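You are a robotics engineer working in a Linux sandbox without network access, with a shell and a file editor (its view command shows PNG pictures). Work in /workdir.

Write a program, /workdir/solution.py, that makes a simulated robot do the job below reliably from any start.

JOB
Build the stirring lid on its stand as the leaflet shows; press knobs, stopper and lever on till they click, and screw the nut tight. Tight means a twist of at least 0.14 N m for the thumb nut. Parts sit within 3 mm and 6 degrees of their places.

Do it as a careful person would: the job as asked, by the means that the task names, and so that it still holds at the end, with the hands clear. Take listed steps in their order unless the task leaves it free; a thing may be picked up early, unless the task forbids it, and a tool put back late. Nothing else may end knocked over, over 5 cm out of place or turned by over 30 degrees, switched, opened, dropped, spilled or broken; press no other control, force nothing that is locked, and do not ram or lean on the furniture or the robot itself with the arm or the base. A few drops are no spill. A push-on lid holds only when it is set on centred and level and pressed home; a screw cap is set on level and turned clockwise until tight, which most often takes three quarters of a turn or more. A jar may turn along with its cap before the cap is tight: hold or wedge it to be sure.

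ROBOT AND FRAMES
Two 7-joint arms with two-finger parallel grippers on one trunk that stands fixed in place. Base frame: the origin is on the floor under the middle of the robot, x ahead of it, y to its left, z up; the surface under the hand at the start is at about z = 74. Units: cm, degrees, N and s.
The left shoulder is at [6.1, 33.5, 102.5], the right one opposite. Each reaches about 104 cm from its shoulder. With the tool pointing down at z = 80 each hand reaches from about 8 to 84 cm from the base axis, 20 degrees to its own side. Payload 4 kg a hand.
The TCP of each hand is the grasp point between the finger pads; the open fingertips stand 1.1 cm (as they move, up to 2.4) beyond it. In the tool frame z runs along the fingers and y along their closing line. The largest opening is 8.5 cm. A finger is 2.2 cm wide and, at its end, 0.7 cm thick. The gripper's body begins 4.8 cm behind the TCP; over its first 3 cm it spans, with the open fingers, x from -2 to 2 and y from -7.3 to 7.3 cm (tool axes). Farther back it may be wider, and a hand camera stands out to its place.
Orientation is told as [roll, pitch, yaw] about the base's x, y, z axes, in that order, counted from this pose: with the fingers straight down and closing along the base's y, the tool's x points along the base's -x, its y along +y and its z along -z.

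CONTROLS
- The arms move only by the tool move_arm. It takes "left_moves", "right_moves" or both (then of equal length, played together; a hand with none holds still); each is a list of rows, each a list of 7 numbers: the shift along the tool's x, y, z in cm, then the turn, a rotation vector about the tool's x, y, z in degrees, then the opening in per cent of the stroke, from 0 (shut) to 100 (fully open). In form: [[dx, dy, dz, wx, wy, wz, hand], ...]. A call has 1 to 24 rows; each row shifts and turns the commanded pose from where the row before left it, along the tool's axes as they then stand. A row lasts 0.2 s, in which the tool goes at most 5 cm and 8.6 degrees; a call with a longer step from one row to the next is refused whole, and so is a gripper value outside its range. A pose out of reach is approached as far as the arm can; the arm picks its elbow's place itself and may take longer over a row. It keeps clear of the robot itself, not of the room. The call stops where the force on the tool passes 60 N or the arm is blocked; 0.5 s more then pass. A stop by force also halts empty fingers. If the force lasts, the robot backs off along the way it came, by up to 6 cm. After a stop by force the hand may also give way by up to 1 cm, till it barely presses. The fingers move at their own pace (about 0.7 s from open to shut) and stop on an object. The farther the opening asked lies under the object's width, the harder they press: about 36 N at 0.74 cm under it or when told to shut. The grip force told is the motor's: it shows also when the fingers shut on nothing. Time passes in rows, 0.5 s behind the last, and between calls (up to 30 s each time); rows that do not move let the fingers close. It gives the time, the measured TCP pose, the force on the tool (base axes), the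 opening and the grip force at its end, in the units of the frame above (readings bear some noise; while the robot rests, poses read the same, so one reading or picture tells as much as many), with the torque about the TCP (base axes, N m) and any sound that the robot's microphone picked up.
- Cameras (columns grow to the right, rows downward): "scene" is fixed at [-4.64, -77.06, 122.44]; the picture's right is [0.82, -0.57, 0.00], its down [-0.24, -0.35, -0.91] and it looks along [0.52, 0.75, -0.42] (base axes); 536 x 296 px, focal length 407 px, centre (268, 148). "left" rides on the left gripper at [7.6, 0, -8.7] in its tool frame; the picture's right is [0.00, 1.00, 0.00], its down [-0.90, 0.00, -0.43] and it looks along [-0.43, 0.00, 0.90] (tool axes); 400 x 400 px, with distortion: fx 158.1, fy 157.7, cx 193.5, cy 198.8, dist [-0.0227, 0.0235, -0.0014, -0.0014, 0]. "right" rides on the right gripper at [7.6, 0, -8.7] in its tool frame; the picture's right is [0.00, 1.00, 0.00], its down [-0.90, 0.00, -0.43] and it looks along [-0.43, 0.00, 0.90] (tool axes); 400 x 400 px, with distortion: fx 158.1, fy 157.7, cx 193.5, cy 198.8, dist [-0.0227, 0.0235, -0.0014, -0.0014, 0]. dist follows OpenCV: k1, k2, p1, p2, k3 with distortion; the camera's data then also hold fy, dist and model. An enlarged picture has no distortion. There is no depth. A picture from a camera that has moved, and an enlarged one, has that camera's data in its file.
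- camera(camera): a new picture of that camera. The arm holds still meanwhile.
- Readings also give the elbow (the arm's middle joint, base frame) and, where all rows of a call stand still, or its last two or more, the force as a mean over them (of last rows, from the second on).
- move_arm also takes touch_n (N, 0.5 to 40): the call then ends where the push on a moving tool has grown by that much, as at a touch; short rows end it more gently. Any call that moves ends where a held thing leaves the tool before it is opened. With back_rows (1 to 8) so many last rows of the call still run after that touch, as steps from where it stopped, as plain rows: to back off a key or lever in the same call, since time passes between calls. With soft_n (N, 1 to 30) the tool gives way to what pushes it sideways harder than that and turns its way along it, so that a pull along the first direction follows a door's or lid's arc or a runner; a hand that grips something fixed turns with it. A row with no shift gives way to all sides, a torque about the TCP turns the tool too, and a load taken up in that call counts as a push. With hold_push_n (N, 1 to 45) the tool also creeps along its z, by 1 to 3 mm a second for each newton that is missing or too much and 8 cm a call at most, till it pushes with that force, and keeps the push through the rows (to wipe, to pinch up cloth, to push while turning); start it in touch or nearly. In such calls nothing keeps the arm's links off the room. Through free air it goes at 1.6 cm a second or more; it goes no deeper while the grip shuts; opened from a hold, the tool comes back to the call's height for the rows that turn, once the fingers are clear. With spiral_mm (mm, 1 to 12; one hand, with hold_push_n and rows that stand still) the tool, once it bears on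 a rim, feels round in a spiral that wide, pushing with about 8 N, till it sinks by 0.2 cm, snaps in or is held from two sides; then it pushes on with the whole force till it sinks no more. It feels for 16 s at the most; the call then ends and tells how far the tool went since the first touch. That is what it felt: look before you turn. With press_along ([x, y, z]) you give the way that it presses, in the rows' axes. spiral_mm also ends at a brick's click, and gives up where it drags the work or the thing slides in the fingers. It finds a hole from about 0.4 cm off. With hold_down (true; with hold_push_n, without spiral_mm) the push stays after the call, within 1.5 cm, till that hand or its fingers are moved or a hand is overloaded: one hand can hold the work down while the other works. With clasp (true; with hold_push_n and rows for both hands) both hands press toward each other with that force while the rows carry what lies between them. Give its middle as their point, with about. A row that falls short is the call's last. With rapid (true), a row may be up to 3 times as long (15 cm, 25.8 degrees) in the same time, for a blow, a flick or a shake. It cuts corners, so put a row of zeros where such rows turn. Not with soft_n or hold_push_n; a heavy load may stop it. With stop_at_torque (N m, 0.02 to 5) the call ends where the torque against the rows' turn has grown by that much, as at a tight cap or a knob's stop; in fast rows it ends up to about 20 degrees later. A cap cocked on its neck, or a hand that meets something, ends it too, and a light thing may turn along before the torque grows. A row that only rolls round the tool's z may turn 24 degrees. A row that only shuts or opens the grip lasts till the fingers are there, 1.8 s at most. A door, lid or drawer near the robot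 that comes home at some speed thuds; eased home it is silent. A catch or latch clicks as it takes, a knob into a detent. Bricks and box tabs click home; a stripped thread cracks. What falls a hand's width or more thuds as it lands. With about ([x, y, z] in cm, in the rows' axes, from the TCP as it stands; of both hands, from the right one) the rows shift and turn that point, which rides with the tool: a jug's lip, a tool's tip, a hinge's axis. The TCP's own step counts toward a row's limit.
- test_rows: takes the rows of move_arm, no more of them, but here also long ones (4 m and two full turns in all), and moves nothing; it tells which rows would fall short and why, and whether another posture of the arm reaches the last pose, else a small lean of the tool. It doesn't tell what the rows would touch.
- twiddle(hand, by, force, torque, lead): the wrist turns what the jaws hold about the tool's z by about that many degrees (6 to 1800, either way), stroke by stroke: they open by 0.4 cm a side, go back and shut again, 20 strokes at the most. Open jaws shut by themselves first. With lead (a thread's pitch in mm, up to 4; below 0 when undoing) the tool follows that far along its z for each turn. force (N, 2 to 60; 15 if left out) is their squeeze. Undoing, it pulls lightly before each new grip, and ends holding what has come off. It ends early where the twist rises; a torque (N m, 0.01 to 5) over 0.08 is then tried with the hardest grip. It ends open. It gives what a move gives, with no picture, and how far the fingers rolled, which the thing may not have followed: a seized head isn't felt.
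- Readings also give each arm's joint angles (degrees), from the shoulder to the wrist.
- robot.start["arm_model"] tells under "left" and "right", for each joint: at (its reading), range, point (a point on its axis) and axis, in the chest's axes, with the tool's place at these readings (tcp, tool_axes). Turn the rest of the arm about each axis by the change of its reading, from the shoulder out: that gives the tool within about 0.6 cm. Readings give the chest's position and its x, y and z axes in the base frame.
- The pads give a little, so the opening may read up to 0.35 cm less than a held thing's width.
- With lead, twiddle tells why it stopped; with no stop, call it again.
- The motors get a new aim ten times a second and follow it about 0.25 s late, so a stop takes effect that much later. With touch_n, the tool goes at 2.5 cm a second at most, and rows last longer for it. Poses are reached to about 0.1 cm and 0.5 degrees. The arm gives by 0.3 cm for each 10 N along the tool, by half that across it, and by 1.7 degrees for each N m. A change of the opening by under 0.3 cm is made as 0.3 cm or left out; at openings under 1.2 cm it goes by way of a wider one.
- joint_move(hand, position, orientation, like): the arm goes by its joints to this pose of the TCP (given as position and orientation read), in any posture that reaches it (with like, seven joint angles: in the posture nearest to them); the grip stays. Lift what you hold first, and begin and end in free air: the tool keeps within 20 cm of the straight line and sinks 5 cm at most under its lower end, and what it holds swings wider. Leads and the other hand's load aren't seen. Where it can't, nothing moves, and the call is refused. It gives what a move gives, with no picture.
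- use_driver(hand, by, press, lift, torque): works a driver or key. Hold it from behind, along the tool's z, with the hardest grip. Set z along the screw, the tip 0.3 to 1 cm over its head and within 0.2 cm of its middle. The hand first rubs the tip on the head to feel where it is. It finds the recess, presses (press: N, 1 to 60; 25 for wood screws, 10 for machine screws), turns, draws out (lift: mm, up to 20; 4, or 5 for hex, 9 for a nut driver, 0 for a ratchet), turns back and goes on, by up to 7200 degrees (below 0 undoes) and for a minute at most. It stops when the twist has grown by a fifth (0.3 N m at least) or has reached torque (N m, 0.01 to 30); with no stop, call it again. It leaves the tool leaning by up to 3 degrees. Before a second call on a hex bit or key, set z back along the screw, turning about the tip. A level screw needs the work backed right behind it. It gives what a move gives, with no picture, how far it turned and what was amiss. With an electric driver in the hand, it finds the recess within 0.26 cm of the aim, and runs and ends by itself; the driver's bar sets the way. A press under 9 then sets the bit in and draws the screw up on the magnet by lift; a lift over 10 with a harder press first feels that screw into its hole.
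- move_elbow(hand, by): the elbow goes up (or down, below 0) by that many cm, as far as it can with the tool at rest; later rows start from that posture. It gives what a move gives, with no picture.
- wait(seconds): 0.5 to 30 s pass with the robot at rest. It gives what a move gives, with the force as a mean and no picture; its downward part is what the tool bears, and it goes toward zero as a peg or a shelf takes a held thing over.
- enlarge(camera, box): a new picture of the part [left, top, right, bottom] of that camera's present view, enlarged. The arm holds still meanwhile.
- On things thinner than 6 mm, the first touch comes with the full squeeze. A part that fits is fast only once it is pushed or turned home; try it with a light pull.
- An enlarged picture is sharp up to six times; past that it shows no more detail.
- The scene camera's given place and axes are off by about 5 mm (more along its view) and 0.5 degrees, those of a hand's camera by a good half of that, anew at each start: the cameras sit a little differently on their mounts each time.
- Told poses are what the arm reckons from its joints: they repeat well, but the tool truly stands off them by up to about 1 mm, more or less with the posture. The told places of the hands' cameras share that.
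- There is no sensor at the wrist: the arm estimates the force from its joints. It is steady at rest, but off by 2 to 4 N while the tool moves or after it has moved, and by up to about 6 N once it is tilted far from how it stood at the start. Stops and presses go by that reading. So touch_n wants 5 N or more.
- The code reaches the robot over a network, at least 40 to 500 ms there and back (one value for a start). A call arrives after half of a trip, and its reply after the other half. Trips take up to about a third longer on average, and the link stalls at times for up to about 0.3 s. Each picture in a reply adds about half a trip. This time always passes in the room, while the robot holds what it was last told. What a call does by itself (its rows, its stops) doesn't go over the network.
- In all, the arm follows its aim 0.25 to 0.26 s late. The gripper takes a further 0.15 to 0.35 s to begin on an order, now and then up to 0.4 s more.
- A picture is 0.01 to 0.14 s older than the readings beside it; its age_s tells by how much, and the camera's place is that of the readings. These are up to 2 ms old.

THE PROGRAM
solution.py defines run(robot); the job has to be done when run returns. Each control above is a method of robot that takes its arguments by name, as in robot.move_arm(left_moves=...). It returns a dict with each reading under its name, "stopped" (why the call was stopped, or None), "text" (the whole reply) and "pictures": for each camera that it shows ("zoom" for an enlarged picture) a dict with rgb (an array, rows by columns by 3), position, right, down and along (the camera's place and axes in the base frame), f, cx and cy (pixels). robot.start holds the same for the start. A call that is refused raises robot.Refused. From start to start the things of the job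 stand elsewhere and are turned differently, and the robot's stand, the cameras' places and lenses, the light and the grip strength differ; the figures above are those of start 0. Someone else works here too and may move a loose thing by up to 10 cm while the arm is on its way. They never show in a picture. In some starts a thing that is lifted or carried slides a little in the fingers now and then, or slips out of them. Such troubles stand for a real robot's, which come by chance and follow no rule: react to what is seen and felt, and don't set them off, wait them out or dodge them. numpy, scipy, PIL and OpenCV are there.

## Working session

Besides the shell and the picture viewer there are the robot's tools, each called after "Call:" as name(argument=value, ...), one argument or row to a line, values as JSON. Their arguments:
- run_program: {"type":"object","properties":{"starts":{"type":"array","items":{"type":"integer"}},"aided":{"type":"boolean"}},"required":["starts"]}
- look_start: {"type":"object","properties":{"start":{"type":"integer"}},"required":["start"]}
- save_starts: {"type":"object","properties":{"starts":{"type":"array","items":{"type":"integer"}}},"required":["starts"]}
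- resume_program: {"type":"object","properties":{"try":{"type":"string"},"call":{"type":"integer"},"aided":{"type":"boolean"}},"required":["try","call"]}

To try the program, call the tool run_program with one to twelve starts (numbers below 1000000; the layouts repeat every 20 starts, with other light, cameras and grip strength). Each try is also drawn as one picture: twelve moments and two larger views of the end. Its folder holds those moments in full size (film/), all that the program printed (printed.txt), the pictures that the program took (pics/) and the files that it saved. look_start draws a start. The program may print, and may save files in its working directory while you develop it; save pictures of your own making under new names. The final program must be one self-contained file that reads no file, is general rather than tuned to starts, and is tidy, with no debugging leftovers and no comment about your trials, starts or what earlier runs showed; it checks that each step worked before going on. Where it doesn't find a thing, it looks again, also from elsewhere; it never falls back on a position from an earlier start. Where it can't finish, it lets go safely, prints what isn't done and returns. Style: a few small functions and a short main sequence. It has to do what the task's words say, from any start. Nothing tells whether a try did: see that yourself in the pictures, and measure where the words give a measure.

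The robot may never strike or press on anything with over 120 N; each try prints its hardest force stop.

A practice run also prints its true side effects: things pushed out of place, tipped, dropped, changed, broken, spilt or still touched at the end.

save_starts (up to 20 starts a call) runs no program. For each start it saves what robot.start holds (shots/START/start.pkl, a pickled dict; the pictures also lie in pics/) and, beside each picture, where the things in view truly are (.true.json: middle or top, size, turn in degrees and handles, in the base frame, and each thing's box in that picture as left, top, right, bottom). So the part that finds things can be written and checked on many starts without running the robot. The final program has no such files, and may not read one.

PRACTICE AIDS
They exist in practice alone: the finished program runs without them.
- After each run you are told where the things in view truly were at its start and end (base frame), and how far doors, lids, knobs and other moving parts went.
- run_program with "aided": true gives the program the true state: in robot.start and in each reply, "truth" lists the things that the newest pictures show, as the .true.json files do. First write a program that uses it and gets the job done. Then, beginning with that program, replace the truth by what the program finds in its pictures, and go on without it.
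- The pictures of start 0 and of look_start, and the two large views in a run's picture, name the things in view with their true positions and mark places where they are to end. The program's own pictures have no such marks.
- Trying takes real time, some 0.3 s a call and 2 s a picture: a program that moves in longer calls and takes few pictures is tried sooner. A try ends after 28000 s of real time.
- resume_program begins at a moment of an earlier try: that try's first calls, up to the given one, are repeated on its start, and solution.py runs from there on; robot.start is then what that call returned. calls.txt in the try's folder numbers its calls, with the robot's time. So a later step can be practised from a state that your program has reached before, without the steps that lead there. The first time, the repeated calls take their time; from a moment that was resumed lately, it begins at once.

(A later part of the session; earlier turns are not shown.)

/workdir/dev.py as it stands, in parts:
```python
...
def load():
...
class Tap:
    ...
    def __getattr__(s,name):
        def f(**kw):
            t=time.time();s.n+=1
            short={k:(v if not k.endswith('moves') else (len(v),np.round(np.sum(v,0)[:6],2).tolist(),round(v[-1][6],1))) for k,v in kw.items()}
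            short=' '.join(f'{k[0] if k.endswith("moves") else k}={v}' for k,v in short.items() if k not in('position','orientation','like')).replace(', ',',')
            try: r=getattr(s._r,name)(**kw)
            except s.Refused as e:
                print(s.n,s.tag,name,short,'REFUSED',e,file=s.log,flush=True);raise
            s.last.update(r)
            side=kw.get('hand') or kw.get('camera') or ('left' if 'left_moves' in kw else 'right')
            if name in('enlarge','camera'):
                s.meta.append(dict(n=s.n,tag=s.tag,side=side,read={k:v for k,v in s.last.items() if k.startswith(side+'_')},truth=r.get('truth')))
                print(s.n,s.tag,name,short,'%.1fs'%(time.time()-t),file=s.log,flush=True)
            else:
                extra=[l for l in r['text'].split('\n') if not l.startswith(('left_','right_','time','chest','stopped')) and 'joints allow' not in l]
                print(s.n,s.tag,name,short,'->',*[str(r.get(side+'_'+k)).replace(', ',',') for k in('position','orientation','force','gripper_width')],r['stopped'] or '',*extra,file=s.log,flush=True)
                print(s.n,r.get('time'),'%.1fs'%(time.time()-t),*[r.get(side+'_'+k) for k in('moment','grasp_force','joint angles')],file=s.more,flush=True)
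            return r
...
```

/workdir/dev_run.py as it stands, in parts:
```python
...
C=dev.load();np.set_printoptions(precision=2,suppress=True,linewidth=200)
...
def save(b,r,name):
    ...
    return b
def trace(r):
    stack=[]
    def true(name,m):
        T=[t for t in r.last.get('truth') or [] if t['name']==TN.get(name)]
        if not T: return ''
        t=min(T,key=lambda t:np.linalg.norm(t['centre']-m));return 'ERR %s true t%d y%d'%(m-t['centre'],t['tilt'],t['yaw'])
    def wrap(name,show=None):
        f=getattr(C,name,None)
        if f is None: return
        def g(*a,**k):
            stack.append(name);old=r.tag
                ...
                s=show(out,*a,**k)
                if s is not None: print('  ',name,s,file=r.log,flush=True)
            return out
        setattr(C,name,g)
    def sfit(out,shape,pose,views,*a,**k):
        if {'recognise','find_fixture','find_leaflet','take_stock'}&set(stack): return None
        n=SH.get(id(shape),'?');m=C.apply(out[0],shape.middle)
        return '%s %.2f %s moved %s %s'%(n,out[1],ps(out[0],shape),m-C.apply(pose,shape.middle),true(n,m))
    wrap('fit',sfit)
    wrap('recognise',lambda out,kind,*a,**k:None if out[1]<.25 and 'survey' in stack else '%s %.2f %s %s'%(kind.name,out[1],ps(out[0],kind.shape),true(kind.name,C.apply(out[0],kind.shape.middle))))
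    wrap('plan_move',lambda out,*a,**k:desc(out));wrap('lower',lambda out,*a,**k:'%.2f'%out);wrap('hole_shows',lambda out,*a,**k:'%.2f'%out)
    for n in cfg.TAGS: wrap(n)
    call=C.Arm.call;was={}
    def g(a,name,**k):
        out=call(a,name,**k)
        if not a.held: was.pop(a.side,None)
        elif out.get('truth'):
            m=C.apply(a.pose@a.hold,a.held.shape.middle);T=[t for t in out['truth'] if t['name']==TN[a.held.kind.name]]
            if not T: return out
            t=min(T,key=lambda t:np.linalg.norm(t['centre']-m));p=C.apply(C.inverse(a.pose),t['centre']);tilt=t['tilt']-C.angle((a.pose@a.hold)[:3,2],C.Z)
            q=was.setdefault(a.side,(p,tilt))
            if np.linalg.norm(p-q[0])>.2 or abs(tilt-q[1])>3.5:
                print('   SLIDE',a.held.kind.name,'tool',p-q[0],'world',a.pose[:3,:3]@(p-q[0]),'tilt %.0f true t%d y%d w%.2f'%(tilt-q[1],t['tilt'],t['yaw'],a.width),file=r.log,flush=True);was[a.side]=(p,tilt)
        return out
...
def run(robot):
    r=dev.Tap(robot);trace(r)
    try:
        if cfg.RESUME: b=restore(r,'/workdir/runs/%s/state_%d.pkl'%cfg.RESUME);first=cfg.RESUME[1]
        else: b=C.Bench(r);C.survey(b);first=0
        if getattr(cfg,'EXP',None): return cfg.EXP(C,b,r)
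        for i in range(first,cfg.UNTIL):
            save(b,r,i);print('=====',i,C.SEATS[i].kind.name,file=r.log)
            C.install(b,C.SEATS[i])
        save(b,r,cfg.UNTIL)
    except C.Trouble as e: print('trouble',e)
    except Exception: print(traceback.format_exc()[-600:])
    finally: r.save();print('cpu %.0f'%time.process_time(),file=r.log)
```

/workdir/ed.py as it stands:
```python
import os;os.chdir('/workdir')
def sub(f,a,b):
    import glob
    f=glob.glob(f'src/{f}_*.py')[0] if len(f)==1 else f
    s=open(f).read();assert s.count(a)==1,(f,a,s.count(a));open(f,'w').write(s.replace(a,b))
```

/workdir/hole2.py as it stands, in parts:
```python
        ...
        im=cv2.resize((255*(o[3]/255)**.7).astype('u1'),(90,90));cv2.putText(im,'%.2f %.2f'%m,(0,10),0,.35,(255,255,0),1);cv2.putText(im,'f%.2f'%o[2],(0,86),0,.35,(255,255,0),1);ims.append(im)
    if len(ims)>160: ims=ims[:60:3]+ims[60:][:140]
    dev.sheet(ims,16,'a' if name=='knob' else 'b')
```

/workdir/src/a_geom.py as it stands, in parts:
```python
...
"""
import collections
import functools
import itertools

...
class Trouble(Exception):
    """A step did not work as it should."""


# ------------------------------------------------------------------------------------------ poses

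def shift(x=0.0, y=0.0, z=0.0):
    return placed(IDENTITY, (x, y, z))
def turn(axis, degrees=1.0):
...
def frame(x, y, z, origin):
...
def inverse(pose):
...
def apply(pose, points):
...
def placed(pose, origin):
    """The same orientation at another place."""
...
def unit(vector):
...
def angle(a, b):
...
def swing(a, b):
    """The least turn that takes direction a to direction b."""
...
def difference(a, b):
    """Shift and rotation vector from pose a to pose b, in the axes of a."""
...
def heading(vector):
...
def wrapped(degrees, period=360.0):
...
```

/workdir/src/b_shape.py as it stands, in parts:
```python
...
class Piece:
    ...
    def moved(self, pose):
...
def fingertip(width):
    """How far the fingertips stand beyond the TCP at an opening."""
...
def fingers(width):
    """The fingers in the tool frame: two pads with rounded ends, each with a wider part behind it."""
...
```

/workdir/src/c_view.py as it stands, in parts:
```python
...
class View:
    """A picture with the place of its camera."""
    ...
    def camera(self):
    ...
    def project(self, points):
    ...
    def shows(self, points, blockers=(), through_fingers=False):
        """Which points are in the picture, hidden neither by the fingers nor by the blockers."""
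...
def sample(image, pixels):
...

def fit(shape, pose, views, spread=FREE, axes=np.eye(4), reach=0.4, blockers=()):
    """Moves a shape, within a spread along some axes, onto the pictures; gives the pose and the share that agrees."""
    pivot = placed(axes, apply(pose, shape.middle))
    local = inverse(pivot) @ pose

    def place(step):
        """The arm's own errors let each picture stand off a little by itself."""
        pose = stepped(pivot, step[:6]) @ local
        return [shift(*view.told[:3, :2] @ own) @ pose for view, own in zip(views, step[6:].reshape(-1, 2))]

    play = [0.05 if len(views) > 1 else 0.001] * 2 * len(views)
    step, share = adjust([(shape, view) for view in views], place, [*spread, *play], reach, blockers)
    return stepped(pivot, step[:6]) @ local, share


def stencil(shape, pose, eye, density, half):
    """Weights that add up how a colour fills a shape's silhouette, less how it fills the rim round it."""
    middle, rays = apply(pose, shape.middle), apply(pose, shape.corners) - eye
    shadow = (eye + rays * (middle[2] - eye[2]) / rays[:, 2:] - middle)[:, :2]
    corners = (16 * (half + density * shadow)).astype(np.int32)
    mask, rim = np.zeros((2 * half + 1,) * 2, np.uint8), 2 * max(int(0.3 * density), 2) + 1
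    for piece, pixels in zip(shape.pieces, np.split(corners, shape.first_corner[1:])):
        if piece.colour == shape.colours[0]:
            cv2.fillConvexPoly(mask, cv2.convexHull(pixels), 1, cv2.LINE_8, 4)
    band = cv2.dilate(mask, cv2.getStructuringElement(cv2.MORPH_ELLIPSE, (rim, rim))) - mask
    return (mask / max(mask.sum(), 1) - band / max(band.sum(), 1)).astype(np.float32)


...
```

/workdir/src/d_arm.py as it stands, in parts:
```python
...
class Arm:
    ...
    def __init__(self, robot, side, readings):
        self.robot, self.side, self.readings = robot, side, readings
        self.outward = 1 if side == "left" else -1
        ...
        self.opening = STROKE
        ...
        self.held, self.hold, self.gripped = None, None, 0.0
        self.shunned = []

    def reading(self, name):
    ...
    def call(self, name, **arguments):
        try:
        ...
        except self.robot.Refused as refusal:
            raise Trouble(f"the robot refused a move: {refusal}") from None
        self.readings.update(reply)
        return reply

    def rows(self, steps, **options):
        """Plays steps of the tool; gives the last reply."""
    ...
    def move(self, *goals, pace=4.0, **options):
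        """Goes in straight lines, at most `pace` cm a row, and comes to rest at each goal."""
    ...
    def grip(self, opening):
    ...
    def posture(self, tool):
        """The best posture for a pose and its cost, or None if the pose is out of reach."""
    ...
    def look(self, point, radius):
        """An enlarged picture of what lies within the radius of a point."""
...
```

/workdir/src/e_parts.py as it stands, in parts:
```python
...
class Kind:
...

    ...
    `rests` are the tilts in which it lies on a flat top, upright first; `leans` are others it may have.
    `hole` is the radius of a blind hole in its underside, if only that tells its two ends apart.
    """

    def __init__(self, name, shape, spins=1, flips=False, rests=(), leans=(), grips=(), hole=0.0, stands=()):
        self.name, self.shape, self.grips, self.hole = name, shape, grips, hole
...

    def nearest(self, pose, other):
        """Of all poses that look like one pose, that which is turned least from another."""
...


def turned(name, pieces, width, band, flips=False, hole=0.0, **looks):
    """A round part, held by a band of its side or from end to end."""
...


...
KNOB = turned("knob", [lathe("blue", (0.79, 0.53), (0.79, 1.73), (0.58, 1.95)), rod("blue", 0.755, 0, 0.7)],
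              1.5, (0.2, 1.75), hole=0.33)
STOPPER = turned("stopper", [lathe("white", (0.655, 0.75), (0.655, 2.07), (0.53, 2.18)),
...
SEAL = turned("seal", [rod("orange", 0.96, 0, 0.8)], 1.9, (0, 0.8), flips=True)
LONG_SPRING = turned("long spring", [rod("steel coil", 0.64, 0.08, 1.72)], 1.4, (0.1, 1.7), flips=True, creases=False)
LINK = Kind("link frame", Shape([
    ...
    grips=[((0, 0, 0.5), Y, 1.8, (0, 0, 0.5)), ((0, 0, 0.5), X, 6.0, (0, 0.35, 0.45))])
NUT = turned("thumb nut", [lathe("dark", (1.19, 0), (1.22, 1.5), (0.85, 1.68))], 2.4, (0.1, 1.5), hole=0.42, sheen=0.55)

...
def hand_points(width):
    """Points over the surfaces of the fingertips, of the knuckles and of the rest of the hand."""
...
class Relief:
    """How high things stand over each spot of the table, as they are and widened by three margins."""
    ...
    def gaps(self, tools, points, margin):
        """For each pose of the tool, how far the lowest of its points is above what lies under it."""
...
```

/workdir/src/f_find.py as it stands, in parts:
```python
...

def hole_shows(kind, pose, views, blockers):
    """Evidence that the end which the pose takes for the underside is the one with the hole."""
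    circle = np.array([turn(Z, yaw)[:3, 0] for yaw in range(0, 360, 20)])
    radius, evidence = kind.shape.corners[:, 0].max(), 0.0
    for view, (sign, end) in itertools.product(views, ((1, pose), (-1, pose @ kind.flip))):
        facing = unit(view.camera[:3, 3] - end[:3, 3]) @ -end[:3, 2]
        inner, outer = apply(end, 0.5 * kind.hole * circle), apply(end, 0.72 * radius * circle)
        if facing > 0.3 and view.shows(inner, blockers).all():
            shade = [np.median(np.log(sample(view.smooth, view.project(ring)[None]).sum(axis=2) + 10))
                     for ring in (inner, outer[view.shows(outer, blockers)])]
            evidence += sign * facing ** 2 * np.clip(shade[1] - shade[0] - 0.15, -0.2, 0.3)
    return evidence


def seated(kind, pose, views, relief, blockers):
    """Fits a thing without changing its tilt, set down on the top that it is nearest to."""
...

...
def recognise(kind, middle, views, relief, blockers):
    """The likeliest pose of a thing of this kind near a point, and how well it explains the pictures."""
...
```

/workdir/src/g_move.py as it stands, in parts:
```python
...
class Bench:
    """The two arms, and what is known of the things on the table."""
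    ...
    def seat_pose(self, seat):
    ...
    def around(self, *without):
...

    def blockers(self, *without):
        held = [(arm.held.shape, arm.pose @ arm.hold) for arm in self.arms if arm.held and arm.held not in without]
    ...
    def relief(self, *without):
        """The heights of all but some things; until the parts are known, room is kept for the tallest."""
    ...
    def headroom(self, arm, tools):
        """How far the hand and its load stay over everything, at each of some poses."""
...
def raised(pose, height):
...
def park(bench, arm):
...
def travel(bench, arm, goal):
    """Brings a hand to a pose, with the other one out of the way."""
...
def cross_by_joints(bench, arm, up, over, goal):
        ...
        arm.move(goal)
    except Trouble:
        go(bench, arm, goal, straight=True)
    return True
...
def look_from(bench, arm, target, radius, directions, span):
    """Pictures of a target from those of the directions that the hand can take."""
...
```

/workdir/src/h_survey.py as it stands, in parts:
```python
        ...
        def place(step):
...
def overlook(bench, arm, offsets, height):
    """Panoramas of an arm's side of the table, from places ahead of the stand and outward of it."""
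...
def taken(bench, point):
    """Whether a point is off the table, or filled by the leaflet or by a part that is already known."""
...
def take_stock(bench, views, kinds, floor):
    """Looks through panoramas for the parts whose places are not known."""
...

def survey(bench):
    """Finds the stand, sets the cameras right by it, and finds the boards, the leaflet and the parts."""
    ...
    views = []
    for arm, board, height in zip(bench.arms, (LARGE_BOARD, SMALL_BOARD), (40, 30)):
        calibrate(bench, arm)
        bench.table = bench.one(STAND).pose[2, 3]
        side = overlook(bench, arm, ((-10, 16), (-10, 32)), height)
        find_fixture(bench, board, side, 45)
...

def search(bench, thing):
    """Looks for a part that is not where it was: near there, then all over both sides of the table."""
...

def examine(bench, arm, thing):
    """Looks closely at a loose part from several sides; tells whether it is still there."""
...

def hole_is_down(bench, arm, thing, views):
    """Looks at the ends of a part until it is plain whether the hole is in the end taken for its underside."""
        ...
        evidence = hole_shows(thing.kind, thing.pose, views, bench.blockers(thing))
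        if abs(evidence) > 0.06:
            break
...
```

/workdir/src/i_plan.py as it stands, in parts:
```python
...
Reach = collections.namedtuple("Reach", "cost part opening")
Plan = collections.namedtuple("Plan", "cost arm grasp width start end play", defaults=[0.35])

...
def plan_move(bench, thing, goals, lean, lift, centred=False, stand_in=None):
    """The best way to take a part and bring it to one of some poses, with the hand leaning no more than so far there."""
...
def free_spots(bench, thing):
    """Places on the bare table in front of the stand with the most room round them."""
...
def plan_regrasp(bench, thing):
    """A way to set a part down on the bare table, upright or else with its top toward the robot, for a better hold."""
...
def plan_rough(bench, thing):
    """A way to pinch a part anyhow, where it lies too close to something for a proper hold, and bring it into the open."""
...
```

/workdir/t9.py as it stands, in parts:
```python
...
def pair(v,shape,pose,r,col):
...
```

View /workdir/v/a.png

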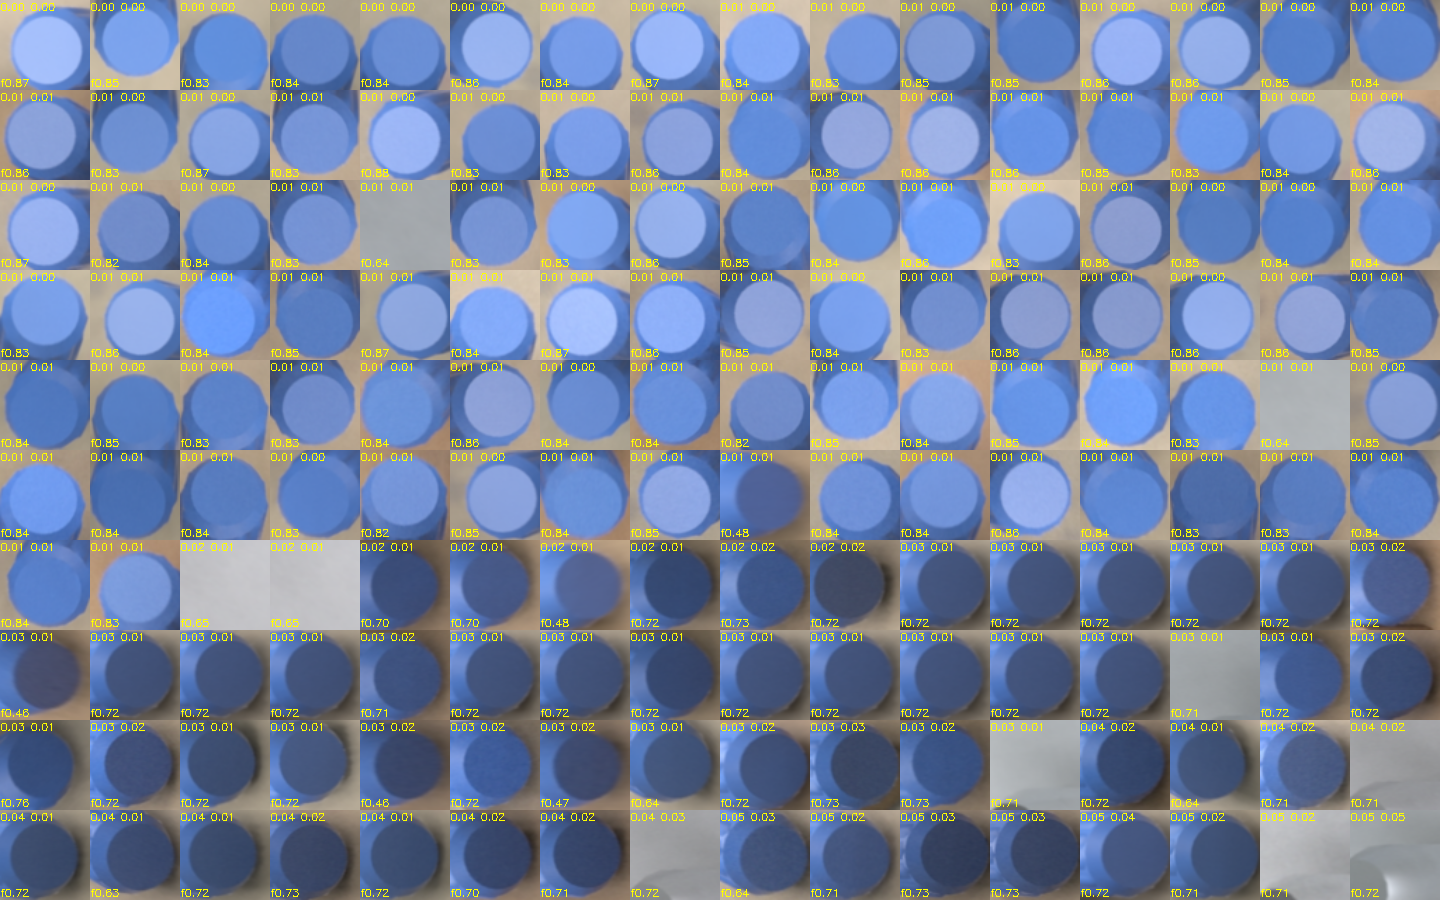

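View /workdir/v/b.png

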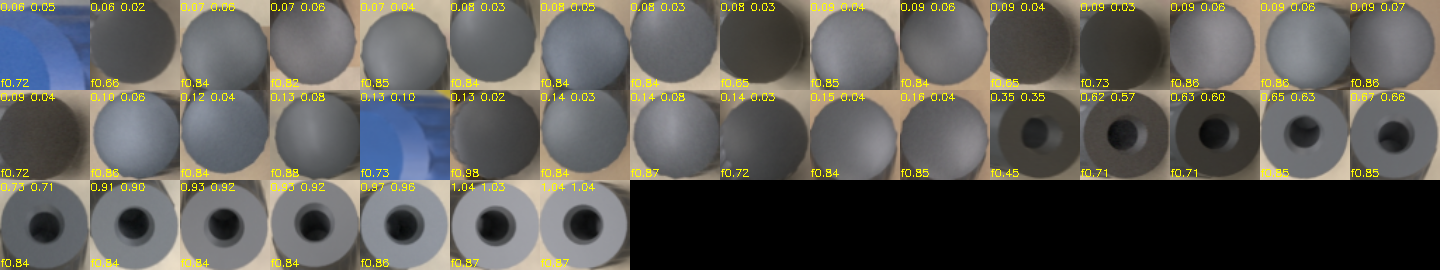

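```bash
cd /workdir && sed -i 's/ims=ims\[:60:3\]+ims\[60:\]\[:140\]/ims=ims[-64:]/' hole2.py && python3 hole2.py
```

```text
knob 264
thumb nut 39
```

View /workdir/v/a.png

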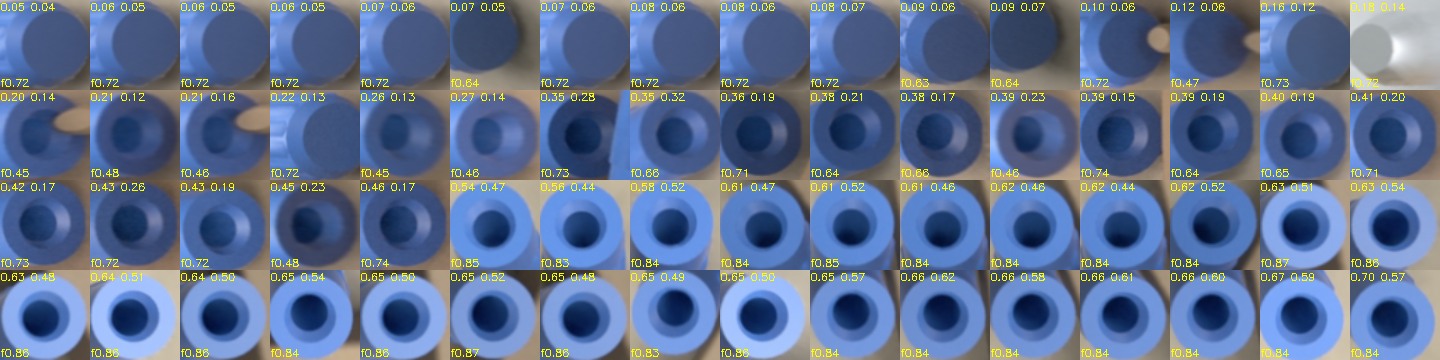

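```bash
cd /workdir && cat > hole3.py <<'E'
import dev,numpy as np,cv2,pickle
O=pickle.load(open('/tmp/holes.pkl','rb'))
g=np.linspace(-1,1,64);x,y=np.meshgrid(g,g);rr=np.hypot(x,y)
for name in('knob','thumb nut'):
  for lim in(.42,.48,.55):
    R=np.array(sorted([np.log(o[3].sum(2)+10)[rr<lim].std() for o in O if o[0]==name and o[2]>.55]));print(name,lim,R[(R>.07)&(R<.45)].round(2))
E
python3 hole3.py
```

```text
knob 0.42 [0.08 0.18 0.2  0.22 0.28 0.33 0.36 0.36 0.37 0.37 0.37 0.38 0.38 0.38
 0.39 0.39 0.42 0.45]
knob 0.48 [0.1  0.11 0.19 0.21 0.31 0.33 0.37 0.38 0.39 0.39 0.39 0.4  0.4  0.41
 0.42 0.42 0.44]
knob 0.55 [0.07 0.07 0.08 0.08 0.08 0.09 0.09 0.1  0.16 0.18 0.22 0.35 0.35 0.36
 0.38 0.38 0.39 0.39 0.4  0.41 0.42 0.43 0.43]
thumb nut 0.42 [0.07 0.07 0.07 0.07 0.08 0.08 0.08 0.08 0.1  0.1  0.1  0.11 0.11 0.11
 0.12 0.13]
thumb nut 0.48 [0.07 0.07 0.08 0.08 0.08 0.08 0.08 0.08 0.08 0.08 0.08 0.09 0.11 0.11
 0.12 0.12 0.12 0.13 0.13 0.14 0.14]
thumb nut 0.55 [0.07 0.07 0.07 0.08 0.08 0.08 0.08 0.09 0.09 0.09 0.09 0.09 0.09 0.09
 0.09 0.1  0.12 0.13 0.13 0.13 0.14 0.14 0.14 0.15 0.16]
```

```bash
cd /workdir && cp -r src bak/src_020 && python3 - <<'E'
from ed import sub
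import re
# holes
s=open('src/f_find.py').read()
a=s.index('def hole_shows');b=s.index('def seated')
s=s[:a]+'''def hole_shows(kind, pose, views, blockers):
    """Evidence that the end which the pose takes for the underside has the hole; the other end is evenly lit."""
    disc = [radius * turn(Z, yaw)[:3, 0] for radius in (0.18, 0.31, 0.4, 0.47) for yaw in range(0, 360, 20)]
    evidence = 0.0
    for view, (sign, end) in itertools.product(views, ((1, pose), (-1, pose @ kind.flip))):
        points = apply(end, np.multiply(disc, kind.shape.corners[:, 0].max()))
        if angle(view.camera[:3, 3] - end[:3, 3], -end[:3, 2]) < 57 and view.shows(points, blockers).all():
            shades = np.log(sample(view.smooth, view.project(points)[None]).sum(axis=2) + 10)
            evidence += sign * np.clip(shades.std() - 0.23, -0.15, 0.15)
    return evidence


'''+s[b:]
open('src/f_find.py','w').write(s)
sub('e',"`hole` is the radius of a blind hole in its underside, if only that tells its two ends apart.","`hole` says that only a blind hole in its underside tells its two ends apart.")
sub('e',"grips=(), hole=0.0, stands=()","grips=(), hole=False, stands=()")
sub('e',"flips=False, hole=0.0, **looks","flips=False, hole=False, **looks")
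sub('e',"hole=0.33","hole=True");sub('e',"hole=0.42","hole=True")
sub('e','[rod("steel coil", 0.64, 0.08, 1.72)], 1.4, (0.1, 1.7), flips=True, creases=False)','[rod("steel coil", 0.64, 0.08, 1.72), rod("", 0.1, 0, 1.8, sides=4)],\n                     1.4, (0.1, 1.7), flips=True, creases=False)')
sub('h',"if abs(evidence) > 0.06:","if abs(evidence) > 0.1:")
# trouble classes, lost parts, clicks
sub('a','''    """A step did not work as it should."""
''','''    """A step did not work as it should."""


class Refusal(Trouble):
    """The robot would not do what it was asked."""
''')
sub('g',"    except Trouble:\n        go(bench","    except Refusal:\n        go(bench")
sub('d','''raise Trouble(f"the robot refused a move: {refusal}") from None
        self.readings.update(reply)
        return reply
''','''raise Refusal(f"the robot refused a move: {refusal}") from None
        self.readings.update(reply)
        self.clicks += "snap" in reply["text"]
        if self.held and "left the tool" in (reply["stopped"] or ""):
            raise Trouble(f"the {self.release().kind.name} slipped out of the fingers")
        return reply

    def release(self):
        """Notes that the part in the fingers is held no more."""
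        thing, self.held = self.held, None
        thing.pose = self.pose @ self.hold
        return thing
''')
sub('d',"self.shunned = []","self.clicks, self.shunned = 0, []")
sub('c','''def stencil(''','''def refit(shape, pose, views, spread, axes=IDENTITY, blockers=()):
    """Fits a shape close to where it should be, unless a place farther off agrees clearly better."""
    near, far = (fit(shape, pose, views, spread, axes, reach, blockers) for reach in (0.12, 0.4))
    return far if far[1] > near[1] + 0.15 else near


def stencil(''')
sub('c',"axes=np.eye(4), reach=0.4","axes=IDENTITY, reach=0.4")
sub('g','''    def blockers(self''','''    def loose(self):
        return [thing for thing in self.around() if thing.kind not in FIXTURES and not thing.fitted]

    def blockers(self''')
# survey
sub('h','''def survey(bench):''','''def overview(bench, arm):
    """Panoramas of all that lies on an arm's side of the stand, from higher up on the side of the large parts."""
    return overlook(bench, arm, ((-10, 16), (-10, 32)), 35 + 5 * arm.outward)


def survey(bench):''')
sub('h',"for arm, board, height in zip(bench.arms, (LARGE_BOARD, SMALL_BOARD), (40, 30)):","for arm, board in zip(bench.arms, (LARGE_BOARD, SMALL_BOARD)):")
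sub('h',"side = overlook(bench, arm, ((-10, 16), (-10, 32)), height)","side = overview(bench, arm)")
sub('h','''def search(bench''','''def restock(bench):
    """Looks over the table again for loose parts that have been moved."""
    views = [view for arm in bench.arms for view in overview(bench, arm)]
    doubted = {thing: thing.pose for thing in bench.loose()
               if fit(thing.shape, thing.pose, views, SLIDING, blockers=bench.blockers(thing))[1] < 0.3}
    for thing in doubted:
        thing.pose = None
    take_stock(bench, views, PLAINEST_FIRST, bench.table + 1.0)
    for thing, pose in doubted.items():
        if thing.pose is None and not taken(bench, apply(pose, thing.shape.middle)):
            thing.pose = pose


def search(bench''')
s=open('src/h_survey.py').read()
a=s.index('def examine');b=s.index('def hole_is_down')
s=s[:a]+'''def look_round(bench, arm, thing):
    """Close pictures of a part from several sides; none if the hand does not get to two of them."""
    radius, span = thing.shape.radius + 2.0, 17 + thing.shape.radius
    views = look_from(bench, arm, thing.middle, radius, [(-0.1, 0.6, 1), (-0.55, 0, 1), (-0.1, -0.6, 1)], span)
    if len(views) < 2:
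        views += look_from(bench, arm, thing.middle, radius, [(0, 0, 1), (0.4, 0, 1)], span)
    return views if len(views) > 1 else []


def examine(bench, arm, thing):
    """Finds just how a loose part lies; tells whether it is still there."""
    kind, views = thing.kind, look_round(bench, arm, thing)
    pose, share = recognise(kind, thing.middle, views, bench.relief(thing), bench.blockers(thing)) if views else (None, 0)
    if share < (0.58 if kind is LID else 0.35):
        return False
    thing.pose = pose
    if kind.hole and not hole_is_down(bench, arm, thing, views):
        thing.pose = pose @ kind.flip
    return True


'''+s[b:]
open('src/h_survey.py','w').write(s)
E
cat > src/j_work.py <<'E'


# --------------------------------------------------------------------------------------- handling

def lower(arm, goal, pace=0.25):
    """Goes down to a pose unless something is touched first; gives how far above it the hand is."""
    arm.move(goal, pace=pace, touch_n=6.0)
    return arm.pose[2, 3] - goal[2, 3]


def press(arm, force, **options):
    """Bears straight down with a force."""
    arm.rows(np.zeros((3, 6)), hold_push_n=force, press_along=(-Z @ arm.pose[:3, :3]).tolist(), **options)


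def locate(bench, thing):
    """Makes sure of where and how a loose part lies, and looks for it if it is gone."""
    for _ in range(3):
        if thing.pose is not None:
            side = 1 if thing.middle[1] > 0 else -1
            if any(examine(bench, arm, thing) for arm in bench.arms[::side]):
                return
        search(bench, thing)
    raise Trouble(f"the {thing.kind.name} cannot be made out")


def glance(bench, arm, thing, pose):
    """Where a part that should be at a pose is seen from where the hand is, and how well."""
    view = arm.look(apply(pose, thing.shape.middle), thing.shape.radius + 1.0)
    seen, share = refit(thing.shape, pose, [view], SLIDING, blockers=bench.blockers(thing))
    return thing.kind.nearest(seen, pose), share


def apart(thing, a, b):
    """How far a part's middle moves from one pose to another."""
    return np.linalg.norm(apply(a, thing.shape.middle) - apply(b, thing.shape.middle))


def close_on(bench, thing, plan):
    """Closes the fingers on a part, after a last look at it from just above."""
    arm, name = plan.arm, thing.kind.name
    arm.grip(plan.start.opening)
    travel(bench, arm, raised(plan.start.part @ plan.grasp, 4.0))
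    seen, share = glance(bench, arm, thing, plan.start.part)
    if share < 0.3 or apart(thing, seen, plan.start.part) > 0.5:
        raise Trouble(f"the {name} is not where it was")
    tool = seen @ plan.grasp
    arm.move(raised(tool, 2.5))
    short = lower(arm, tool)
    if short > 0.3:
        arm.move(raised(tool, 4.0))
        arm.shunned.append(tool)
        raise Trouble(f"the fingers met something beside the {name}")
    if short > 0.12:
        arm.move(raised(tool, short + 0.1))
    arm.grip(plan.width - 0.3 if thing.kind is SEAL else 0)
    ahead, _, deeper = difference(arm.pose, tool)[:3]
    arm.held, arm.hold, arm.gripped = thing, shift(ahead, 0, deeper) @ inverse(plan.grasp), arm.width
    thing.pose = None
    if not -plan.play < arm.width - plan.width < 0.25:
        let_go(arm, plan.start.opening)
        arm.shunned.append(tool)
        raise Trouble(f"the {name} was not gripped as planned")


def take(bench, thing, plan):
    """Grips a part and lifts it; a nut that is on its thread is undone first."""
    threaded = thing.kind is NUT and apart(thing, thing.pose, bench.seat_pose(SEATS[-1])) < 0.75
    close_on(bench, thing, plan)
    if threaded:
        unscrew(plan.arm)
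    plan.arm.move(raised(plan.arm.pose, 3.5), pace=1.0)
    check_hold(bench, plan.arm, 0.0)


def check_hold(bench, arm, doubt=0.2):
    """Looks at the part in the fingers, and corrects its place there if another agrees better by more than the doubt."""
    thing, pose = arm.held, arm.pose @ arm.hold
    if arm.width < arm.gripped - 0.5 or arm.reading("grasp_force") < 0.5:
        raise Trouble(f"the {arm.release().kind.name} slipped out of the fingers")
    middle = apply(pose, thing.shape.middle)
    view = arm.look(middle, thing.shape.radius + 0.5)
    across = arm.pose[:3, 1]
    upward = unit(np.cross(across, middle - view.camera[:3, 3]))
    axes = frame(upward, across, np.cross(upward, across), middle)
    _, before = fit(thing.shape, pose, [view], (0.01, 0.05, 0.005, 0.05, 0.05, 0.05), axes, reach=0.1)
    seen, share = refit(thing.shape, pose, [view], (0.5, 0.05, 0.005, 0.05, 0.2, 0.05), axes)
    if share > max(0.5, before + doubt):
        arm.hold = inverse(arm.pose) @ seen


def let_go(arm, opening):
    """Opens the fingers and lifts them clear."""
    arm.release()
    arm.grip(opening)
    arm.move(raised(arm.pose, 4.0), pace=1.0)


def set_down(bench, plan):
    arm = plan.arm
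    travel(bench, arm, raised(plan.end.part @ inverse(arm.hold), 3.0))
    check_hold(bench, arm)
    tool = plan.end.part @ inverse(arm.hold)
    arm.move(raised(tool, 0.7))
    lower(arm, raised(tool, -0.15), pace=0.12)
    let_go(arm, plan.end.opening)


def put_away(bench, arm):
    """Sets down on the bare table what a hand holds, lying as it does in the fingers."""
    thing = arm.held
    lift = next(lift for lift in range(1, 60) if bench.headroom(arm, [raised(arm.pose, lift)])[0] > 1.0)
    arm.move(raised(arm.pose, lift), pace=0.5)
    outline = np.vstack([apply(arm.hold, thing.shape.corners), *hand_points(round(arm.width + 1.2, 1))])
    options = []
    for spot, yaw in itertools.product(free_spots(bench, thing), range(0, 360, 30)):
        tool = turn(Z, yaw) @ arm.pose
        tool = shift(*(spot - apply(tool @ arm.hold, thing.shape.middle))) @ tool
        lift = -bench.relief().gaps(tool[None], outline, Relief.EASY)[0]
        if arm.posture(raised(tool, lift)) and arm.posture(raised(tool, lift + 3)):
            options.append((lift + 0.1 * arm.posture(raised(tool, lift))[1], raised(tool, lift)))
    if options:
        tool = min(options, key=lambda option: option[0])[1]
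        travel(bench, arm, raised(tool, 3.0))
        lower(arm, raised(tool, -0.15))
    let_go(arm, arm.width + 1.2)


def fetch(bench, thing, seat):
    """Takes a part so that it can go straight down on its seat, standing it up on the table first if need be."""
    screwed = thing.kind is NUT
    for _ in range(6):
        locate(bench, thing)
        plan = plan_move(bench, thing, [bench.seat_pose(seat)], 5 if screwed else 22, seat.lead + 2.5, screwed)
        if plan:
            take(bench, thing, plan)
            return plan
        plan = plan_regrasp(bench, thing) or plan_rough(bench, thing)
        take(bench, thing, plan)
        set_down(bench, plan)
    raise Trouble(f"the {thing.kind.name} does not stay upright")


# --------------------------------------------------------------------------------------- building

TIGHT = 0.22
PITCH = 1.25


def sight_base(bench, arm, seat):
    """Looks at what a part goes on, and corrects its place."""
    base = bench.one(seat.base)
    view = arm.look(base.middle, base.shape.radius)
    pose, share = fit(base.shape, base.pose, [view], SLIDING, reach=0.3, blockers=bench.blockers(base))
    if share > 0.3:
        base.pose = pose


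def insert(bench, seat, plan):
    """Brings the part in hand over its seat and down on it, feeling for the way in."""
    arm = plan.arm
    spin = inverse(bench.seat_pose(seat)) @ plan.end.part

    def tool_at(height):
        return raised(bench.seat_pose(seat) @ spin @ inverse(arm.hold), height)

    def straight_to(height):
        return raised(arm.pose, tool_at(height)[2, 3] - arm.pose[2, 3])

    travel(bench, arm, tool_at(seat.lead + 2.5))
    entered = max(seat.lead - 0.8, 0.0)
    for ahead in (0.0, 0.18, -0.18, 0.0):
        for height in (seat.lead + 0.6, seat.lead + 0.3):
            sight_base(bench, arm, seat)
            check_hold(bench, arm)
            arm.move(tool_at(height) @ shift(ahead))
        short = lower(arm, tool_at(entered) @ shift(ahead), 0.15)
        if short > (0.95 if seat.kind is NUT else 0.33):
            press(arm, 8.0, spiral_mm=4.0)
            short = lower(arm, straight_to(entered), 0.15)
        if short < 0.95 if seat.kind is NUT else short < 0.45 and lower(arm, straight_to(0.0), 0.15) < 0.45:
            return
        arm.move(straight_to(seat.lead + 1.5), pace=0.5)
    arm.shunned.append(tool_at(0.0))
    raise Trouble(f"the {seat.kind.name} does not go down on its seat")


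def twiddle(arm, degrees, torque):
    """Turns the nut in the fingers along its thread; gives what the robot tells of it."""
    text = arm.call("twiddle", hand=arm.side, by=degrees, force=15, torque=torque, lead=PITCH * np.sign(degrees))["text"]
    arm.opening = arm.width
    return text


def screw_down(arm):
    """Turns the nut until the wrist has twice felt it come up tight; tells whether it has."""
    tight = 0
    for _ in range(8):
        tight += "rose to the torque" in twiddle(arm, 720, TIGHT)
        if tight == 2:
            break
    return tight == 2


def unscrew(arm):
    for _ in range(4):
        print(twiddle(arm, -900, 2 * TIGHT))
        if arm.width < arm.gripped + 0.2:
            break
    arm.grip(0)


def push_home(bench, arm, seat):
    """Presses a part that sits on its pin with the tips of the shut fingers, until it clicks."""
    opening, top = (0.7, 2.3) if seat.kind is LEVER else (0.0, 2 * seat.kind.shape.middle[2])
    tool = swing(arm.pose[:3, 2], -Z) @ arm.pose
    tool = placed(tool, apply(bench.seat_pose(seat), [0, 0, top + fingertip(opening)]))
    travel(bench, arm, raised(tool, 2.0))
    arm.grip(opening)
    lower(arm, raised(tool, -0.3), 0.15)
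    for force in (32.0, 44.0):
        if not arm.clicks:
            press(arm, force)
    arm.move(raised(tool, 3.0), pace=1.0)
    arm.grip(3.0)


def fasten(bench, seat, plan):
    """Screws or presses the part in hand home, as its kind wants, and lets go of it."""
    arm = plan.arm
    tight = seat.kind is not NUT or screw_down(arm)
    if seat.click and seat.kind is not LEVER and not arm.clicks:
        press(arm, 21.0)
    let_go(arm, plan.end.opening)
    if not tight:
        raise Trouble("the thumb nut does not get tight")
    if seat.click and not arm.clicks:
        push_home(bench, arm, seat)


def confirm(bench, arm, thing, seat):
    """Makes sure that a part is on its seat: by its click, by a glance or, in doubt, from several sides."""
    sight_base(bench, arm, seat)
    thing.pose = goal = bench.seat_pose(seat)
    if seat.click and arm.clicks:
        return
    seen, share = glance(bench, arm, thing, goal)
    if share < 0.5 or apart(thing, seen, goal) > 0.25 or ALWAYS:
        seen, share = fit(thing.shape, goal, look_round(bench, arm, thing), blockers=bench.blockers(thing))
        if share < 0.25 or apart(thing, seen, goal) > 0.35 or angle(seen[:3, 2], Z) > 8:
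            raise Trouble(f"the {thing.kind.name} is not seen on its seat")
    if seat.click:
        print(f"No click was heard from the {thing.kind.name}, though it is down on its seat.")


def straighten(bench, seat):
    """Turns a part that is free to swivel on its pin back into line."""
    thing, goal = bench.one(seat.kind), bench.seat_pose(seat)
    pivot = shift(*goal[:3, 3])
    for _ in range(4):
        views = look_round(bench, bench.arms[0], thing) or look_round(bench, bench.arms[1], thing)
        fits = [fit(thing.shape, goal @ turn(Z, yaw), views, SLIDING, blockers=bench.blockers(thing))
                for yaw in range(-90, 90, 10)]
        thing.pose = max(fits, key=lambda pair: pair[1])[0]
        askew = wrapped(heading(goal[:3, 0]) - heading(thing.pose[:3, 0]), 180)
        if abs(askew) < 2.5:
            return
        plan = plan_move(bench, thing, [goal], 22, 4.0)
        if not plan:
            break
        with contextlib.suppress(Trouble):
            close_on(bench, thing, plan)
            plan.arm.move(pivot @ turn(Z, askew) @ inverse(pivot) @ plan.arm.pose)
            let_go(plan.arm, plan.start.opening)
    print(f"The {thing.kind.name} stands askew.")


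def recover(bench):
    """Empties the hands, and takes what has fallen to lie on what was under it."""
    for arm in bench.arms:
        if arm.held:
            with contextlib.suppress(Trouble):
                put_away(bench, arm)
    for thing in bench.loose():
        corners = apply(thing.pose, thing.shape.corners)
        floor = bench.relief(thing, *bench.all(PADDLE)).height(corners, Relief.EXACT)
        thing.pose = raised(thing.pose, -max((corners[:, 2] - floor).min(), 0.0))


def install(bench, seat):
    """Puts a part on its seat, beginning anew from wherever it lies if something goes wrong."""
    for arm in bench.arms:
        arm.shunned = []
    for attempt in range(6):
        thing = min((thing for thing in bench.all(seat.kind) if not thing.fitted),
                    key=lambda thing: np.inf if thing.pose is None else -thing.pose[2, 2])
        try:
            if attempt:
                restock(bench)
            plan = fetch(bench, thing, seat)
            plan.arm.clicks = 0
            insert(bench, seat, plan)
            fasten(bench, seat, plan)
            confirm(bench, plan.arm, thing, seat)
        except Trouble as trouble:
            print(f"Trying again, as {trouble}.")
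            recover(bench)
        else:
            thing.fitted = True
            return
    raise Trouble(f"the {seat.kind.name} does not get to its place")


def build(bench, seats):
    for seat in seats:
        install(bench, seat)
        for swivelling in SEATS:
            if (seat.kind, swivelling.kind) in ((LEVER, LEVER), (NUT, BAR), (NUT, LEVER)):
                straighten(bench, swivelling)


def run(robot):
    bench = Bench(robot)
    try:
        survey(bench)
        build(bench, SEATS)
    except Trouble as trouble:
        print(f"Stopped, as {trouble}. Not fitted:",
              ", ".join(thing.kind.name for thing in bench.things if thing.kind not in FIXTURES and not thing.fitted) or "all")
    for arm in bench.arms:
        with contextlib.suppress(Trouble):
            park(bench, arm)
E
python3 - <<'E'
from ed import sub
sub('a',"import collections\n","import collections\nimport contextlib\n")
sub('i','defaults=[0.35])','defaults=[0.45])')
sub('dev_run.py',"C.install(b,C.SEATS[i])","C.build(b,C.SEATS[i:i+1])")
sub('dev_run.py',"        save(b,r,cfg.UNTIL)\n","        save(b,r,cfg.UNTIL)\n        for a in b.arms: C.park(b,a)\n")
sub('dev_run.py',"finally: r.save();","finally: r.save();pickle.dump(FITS,open('fits.pkl','wb'));")
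sub('dev_run.py',"def trace(r):\n    stack=[]\n","""FITS=[];C.ALWAYS=getattr(cfg,'ALWAYS',False)
def trace(r):
    stack=[];init=C.View.__init__
    def vinit(v,*a): init(v,*a);v.n=r.n
    C.View.__init__=vinit
""")
sub('dev_run.py',"""        if {'recognise','find_fixture','find_leaflet','take_stock'}&set(stack): return None
        n=SH.get(id(shape),'?');m=C.apply(out[0],shape.middle)
""","""        if {'recognise','find_fixture','find_leaflet','take_stock','refit','restock'}&set(stack) or stack[-1:]==['straighten']: return None
        n=SH.get(id(shape),'?');m=C.apply(out[0],shape.middle)
        FITS.append(dict(name=n,stack=list(stack),pose=pose,views=[v.n for v in views],args=a,reach=k.get('reach'),out=out,blockers=[(SH[id(s)],p) for s,p in k.get('blockers',())],truth=[t for t in r.last.get('truth') or [] if t['name']==TN.get(n)]))
        if k.get('reach')==.1: return 'stay %.2f'%out[1]
""")
sub('dev_run.py',"    wrap('fit',sfit)\n","    wrap('fit',sfit);wrap('refit',sfit)\n")
sub('dev_run.py',"        if not a.held: was.pop(a.side,None)","        if not a.held or name=='twiddle': was.pop(a.side,None)")
E
cat > cfg.py <<'E'
RESUME=None
UNTIL=16
ALWAYS=True
TAGS='survey find_fixture find_leaflet take_stock search examine close_on take check_hold let_go set_down insert sight_base travel glance put_away straighten push_home plan_rough locate fetch screw_down unscrew confirm fasten restock recover'.split()
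E
python3 -c "import dev_run"; cat solution.py
```

```text
import sys; sys.path.insert(0,'/workdir')
from dev_run import run
```

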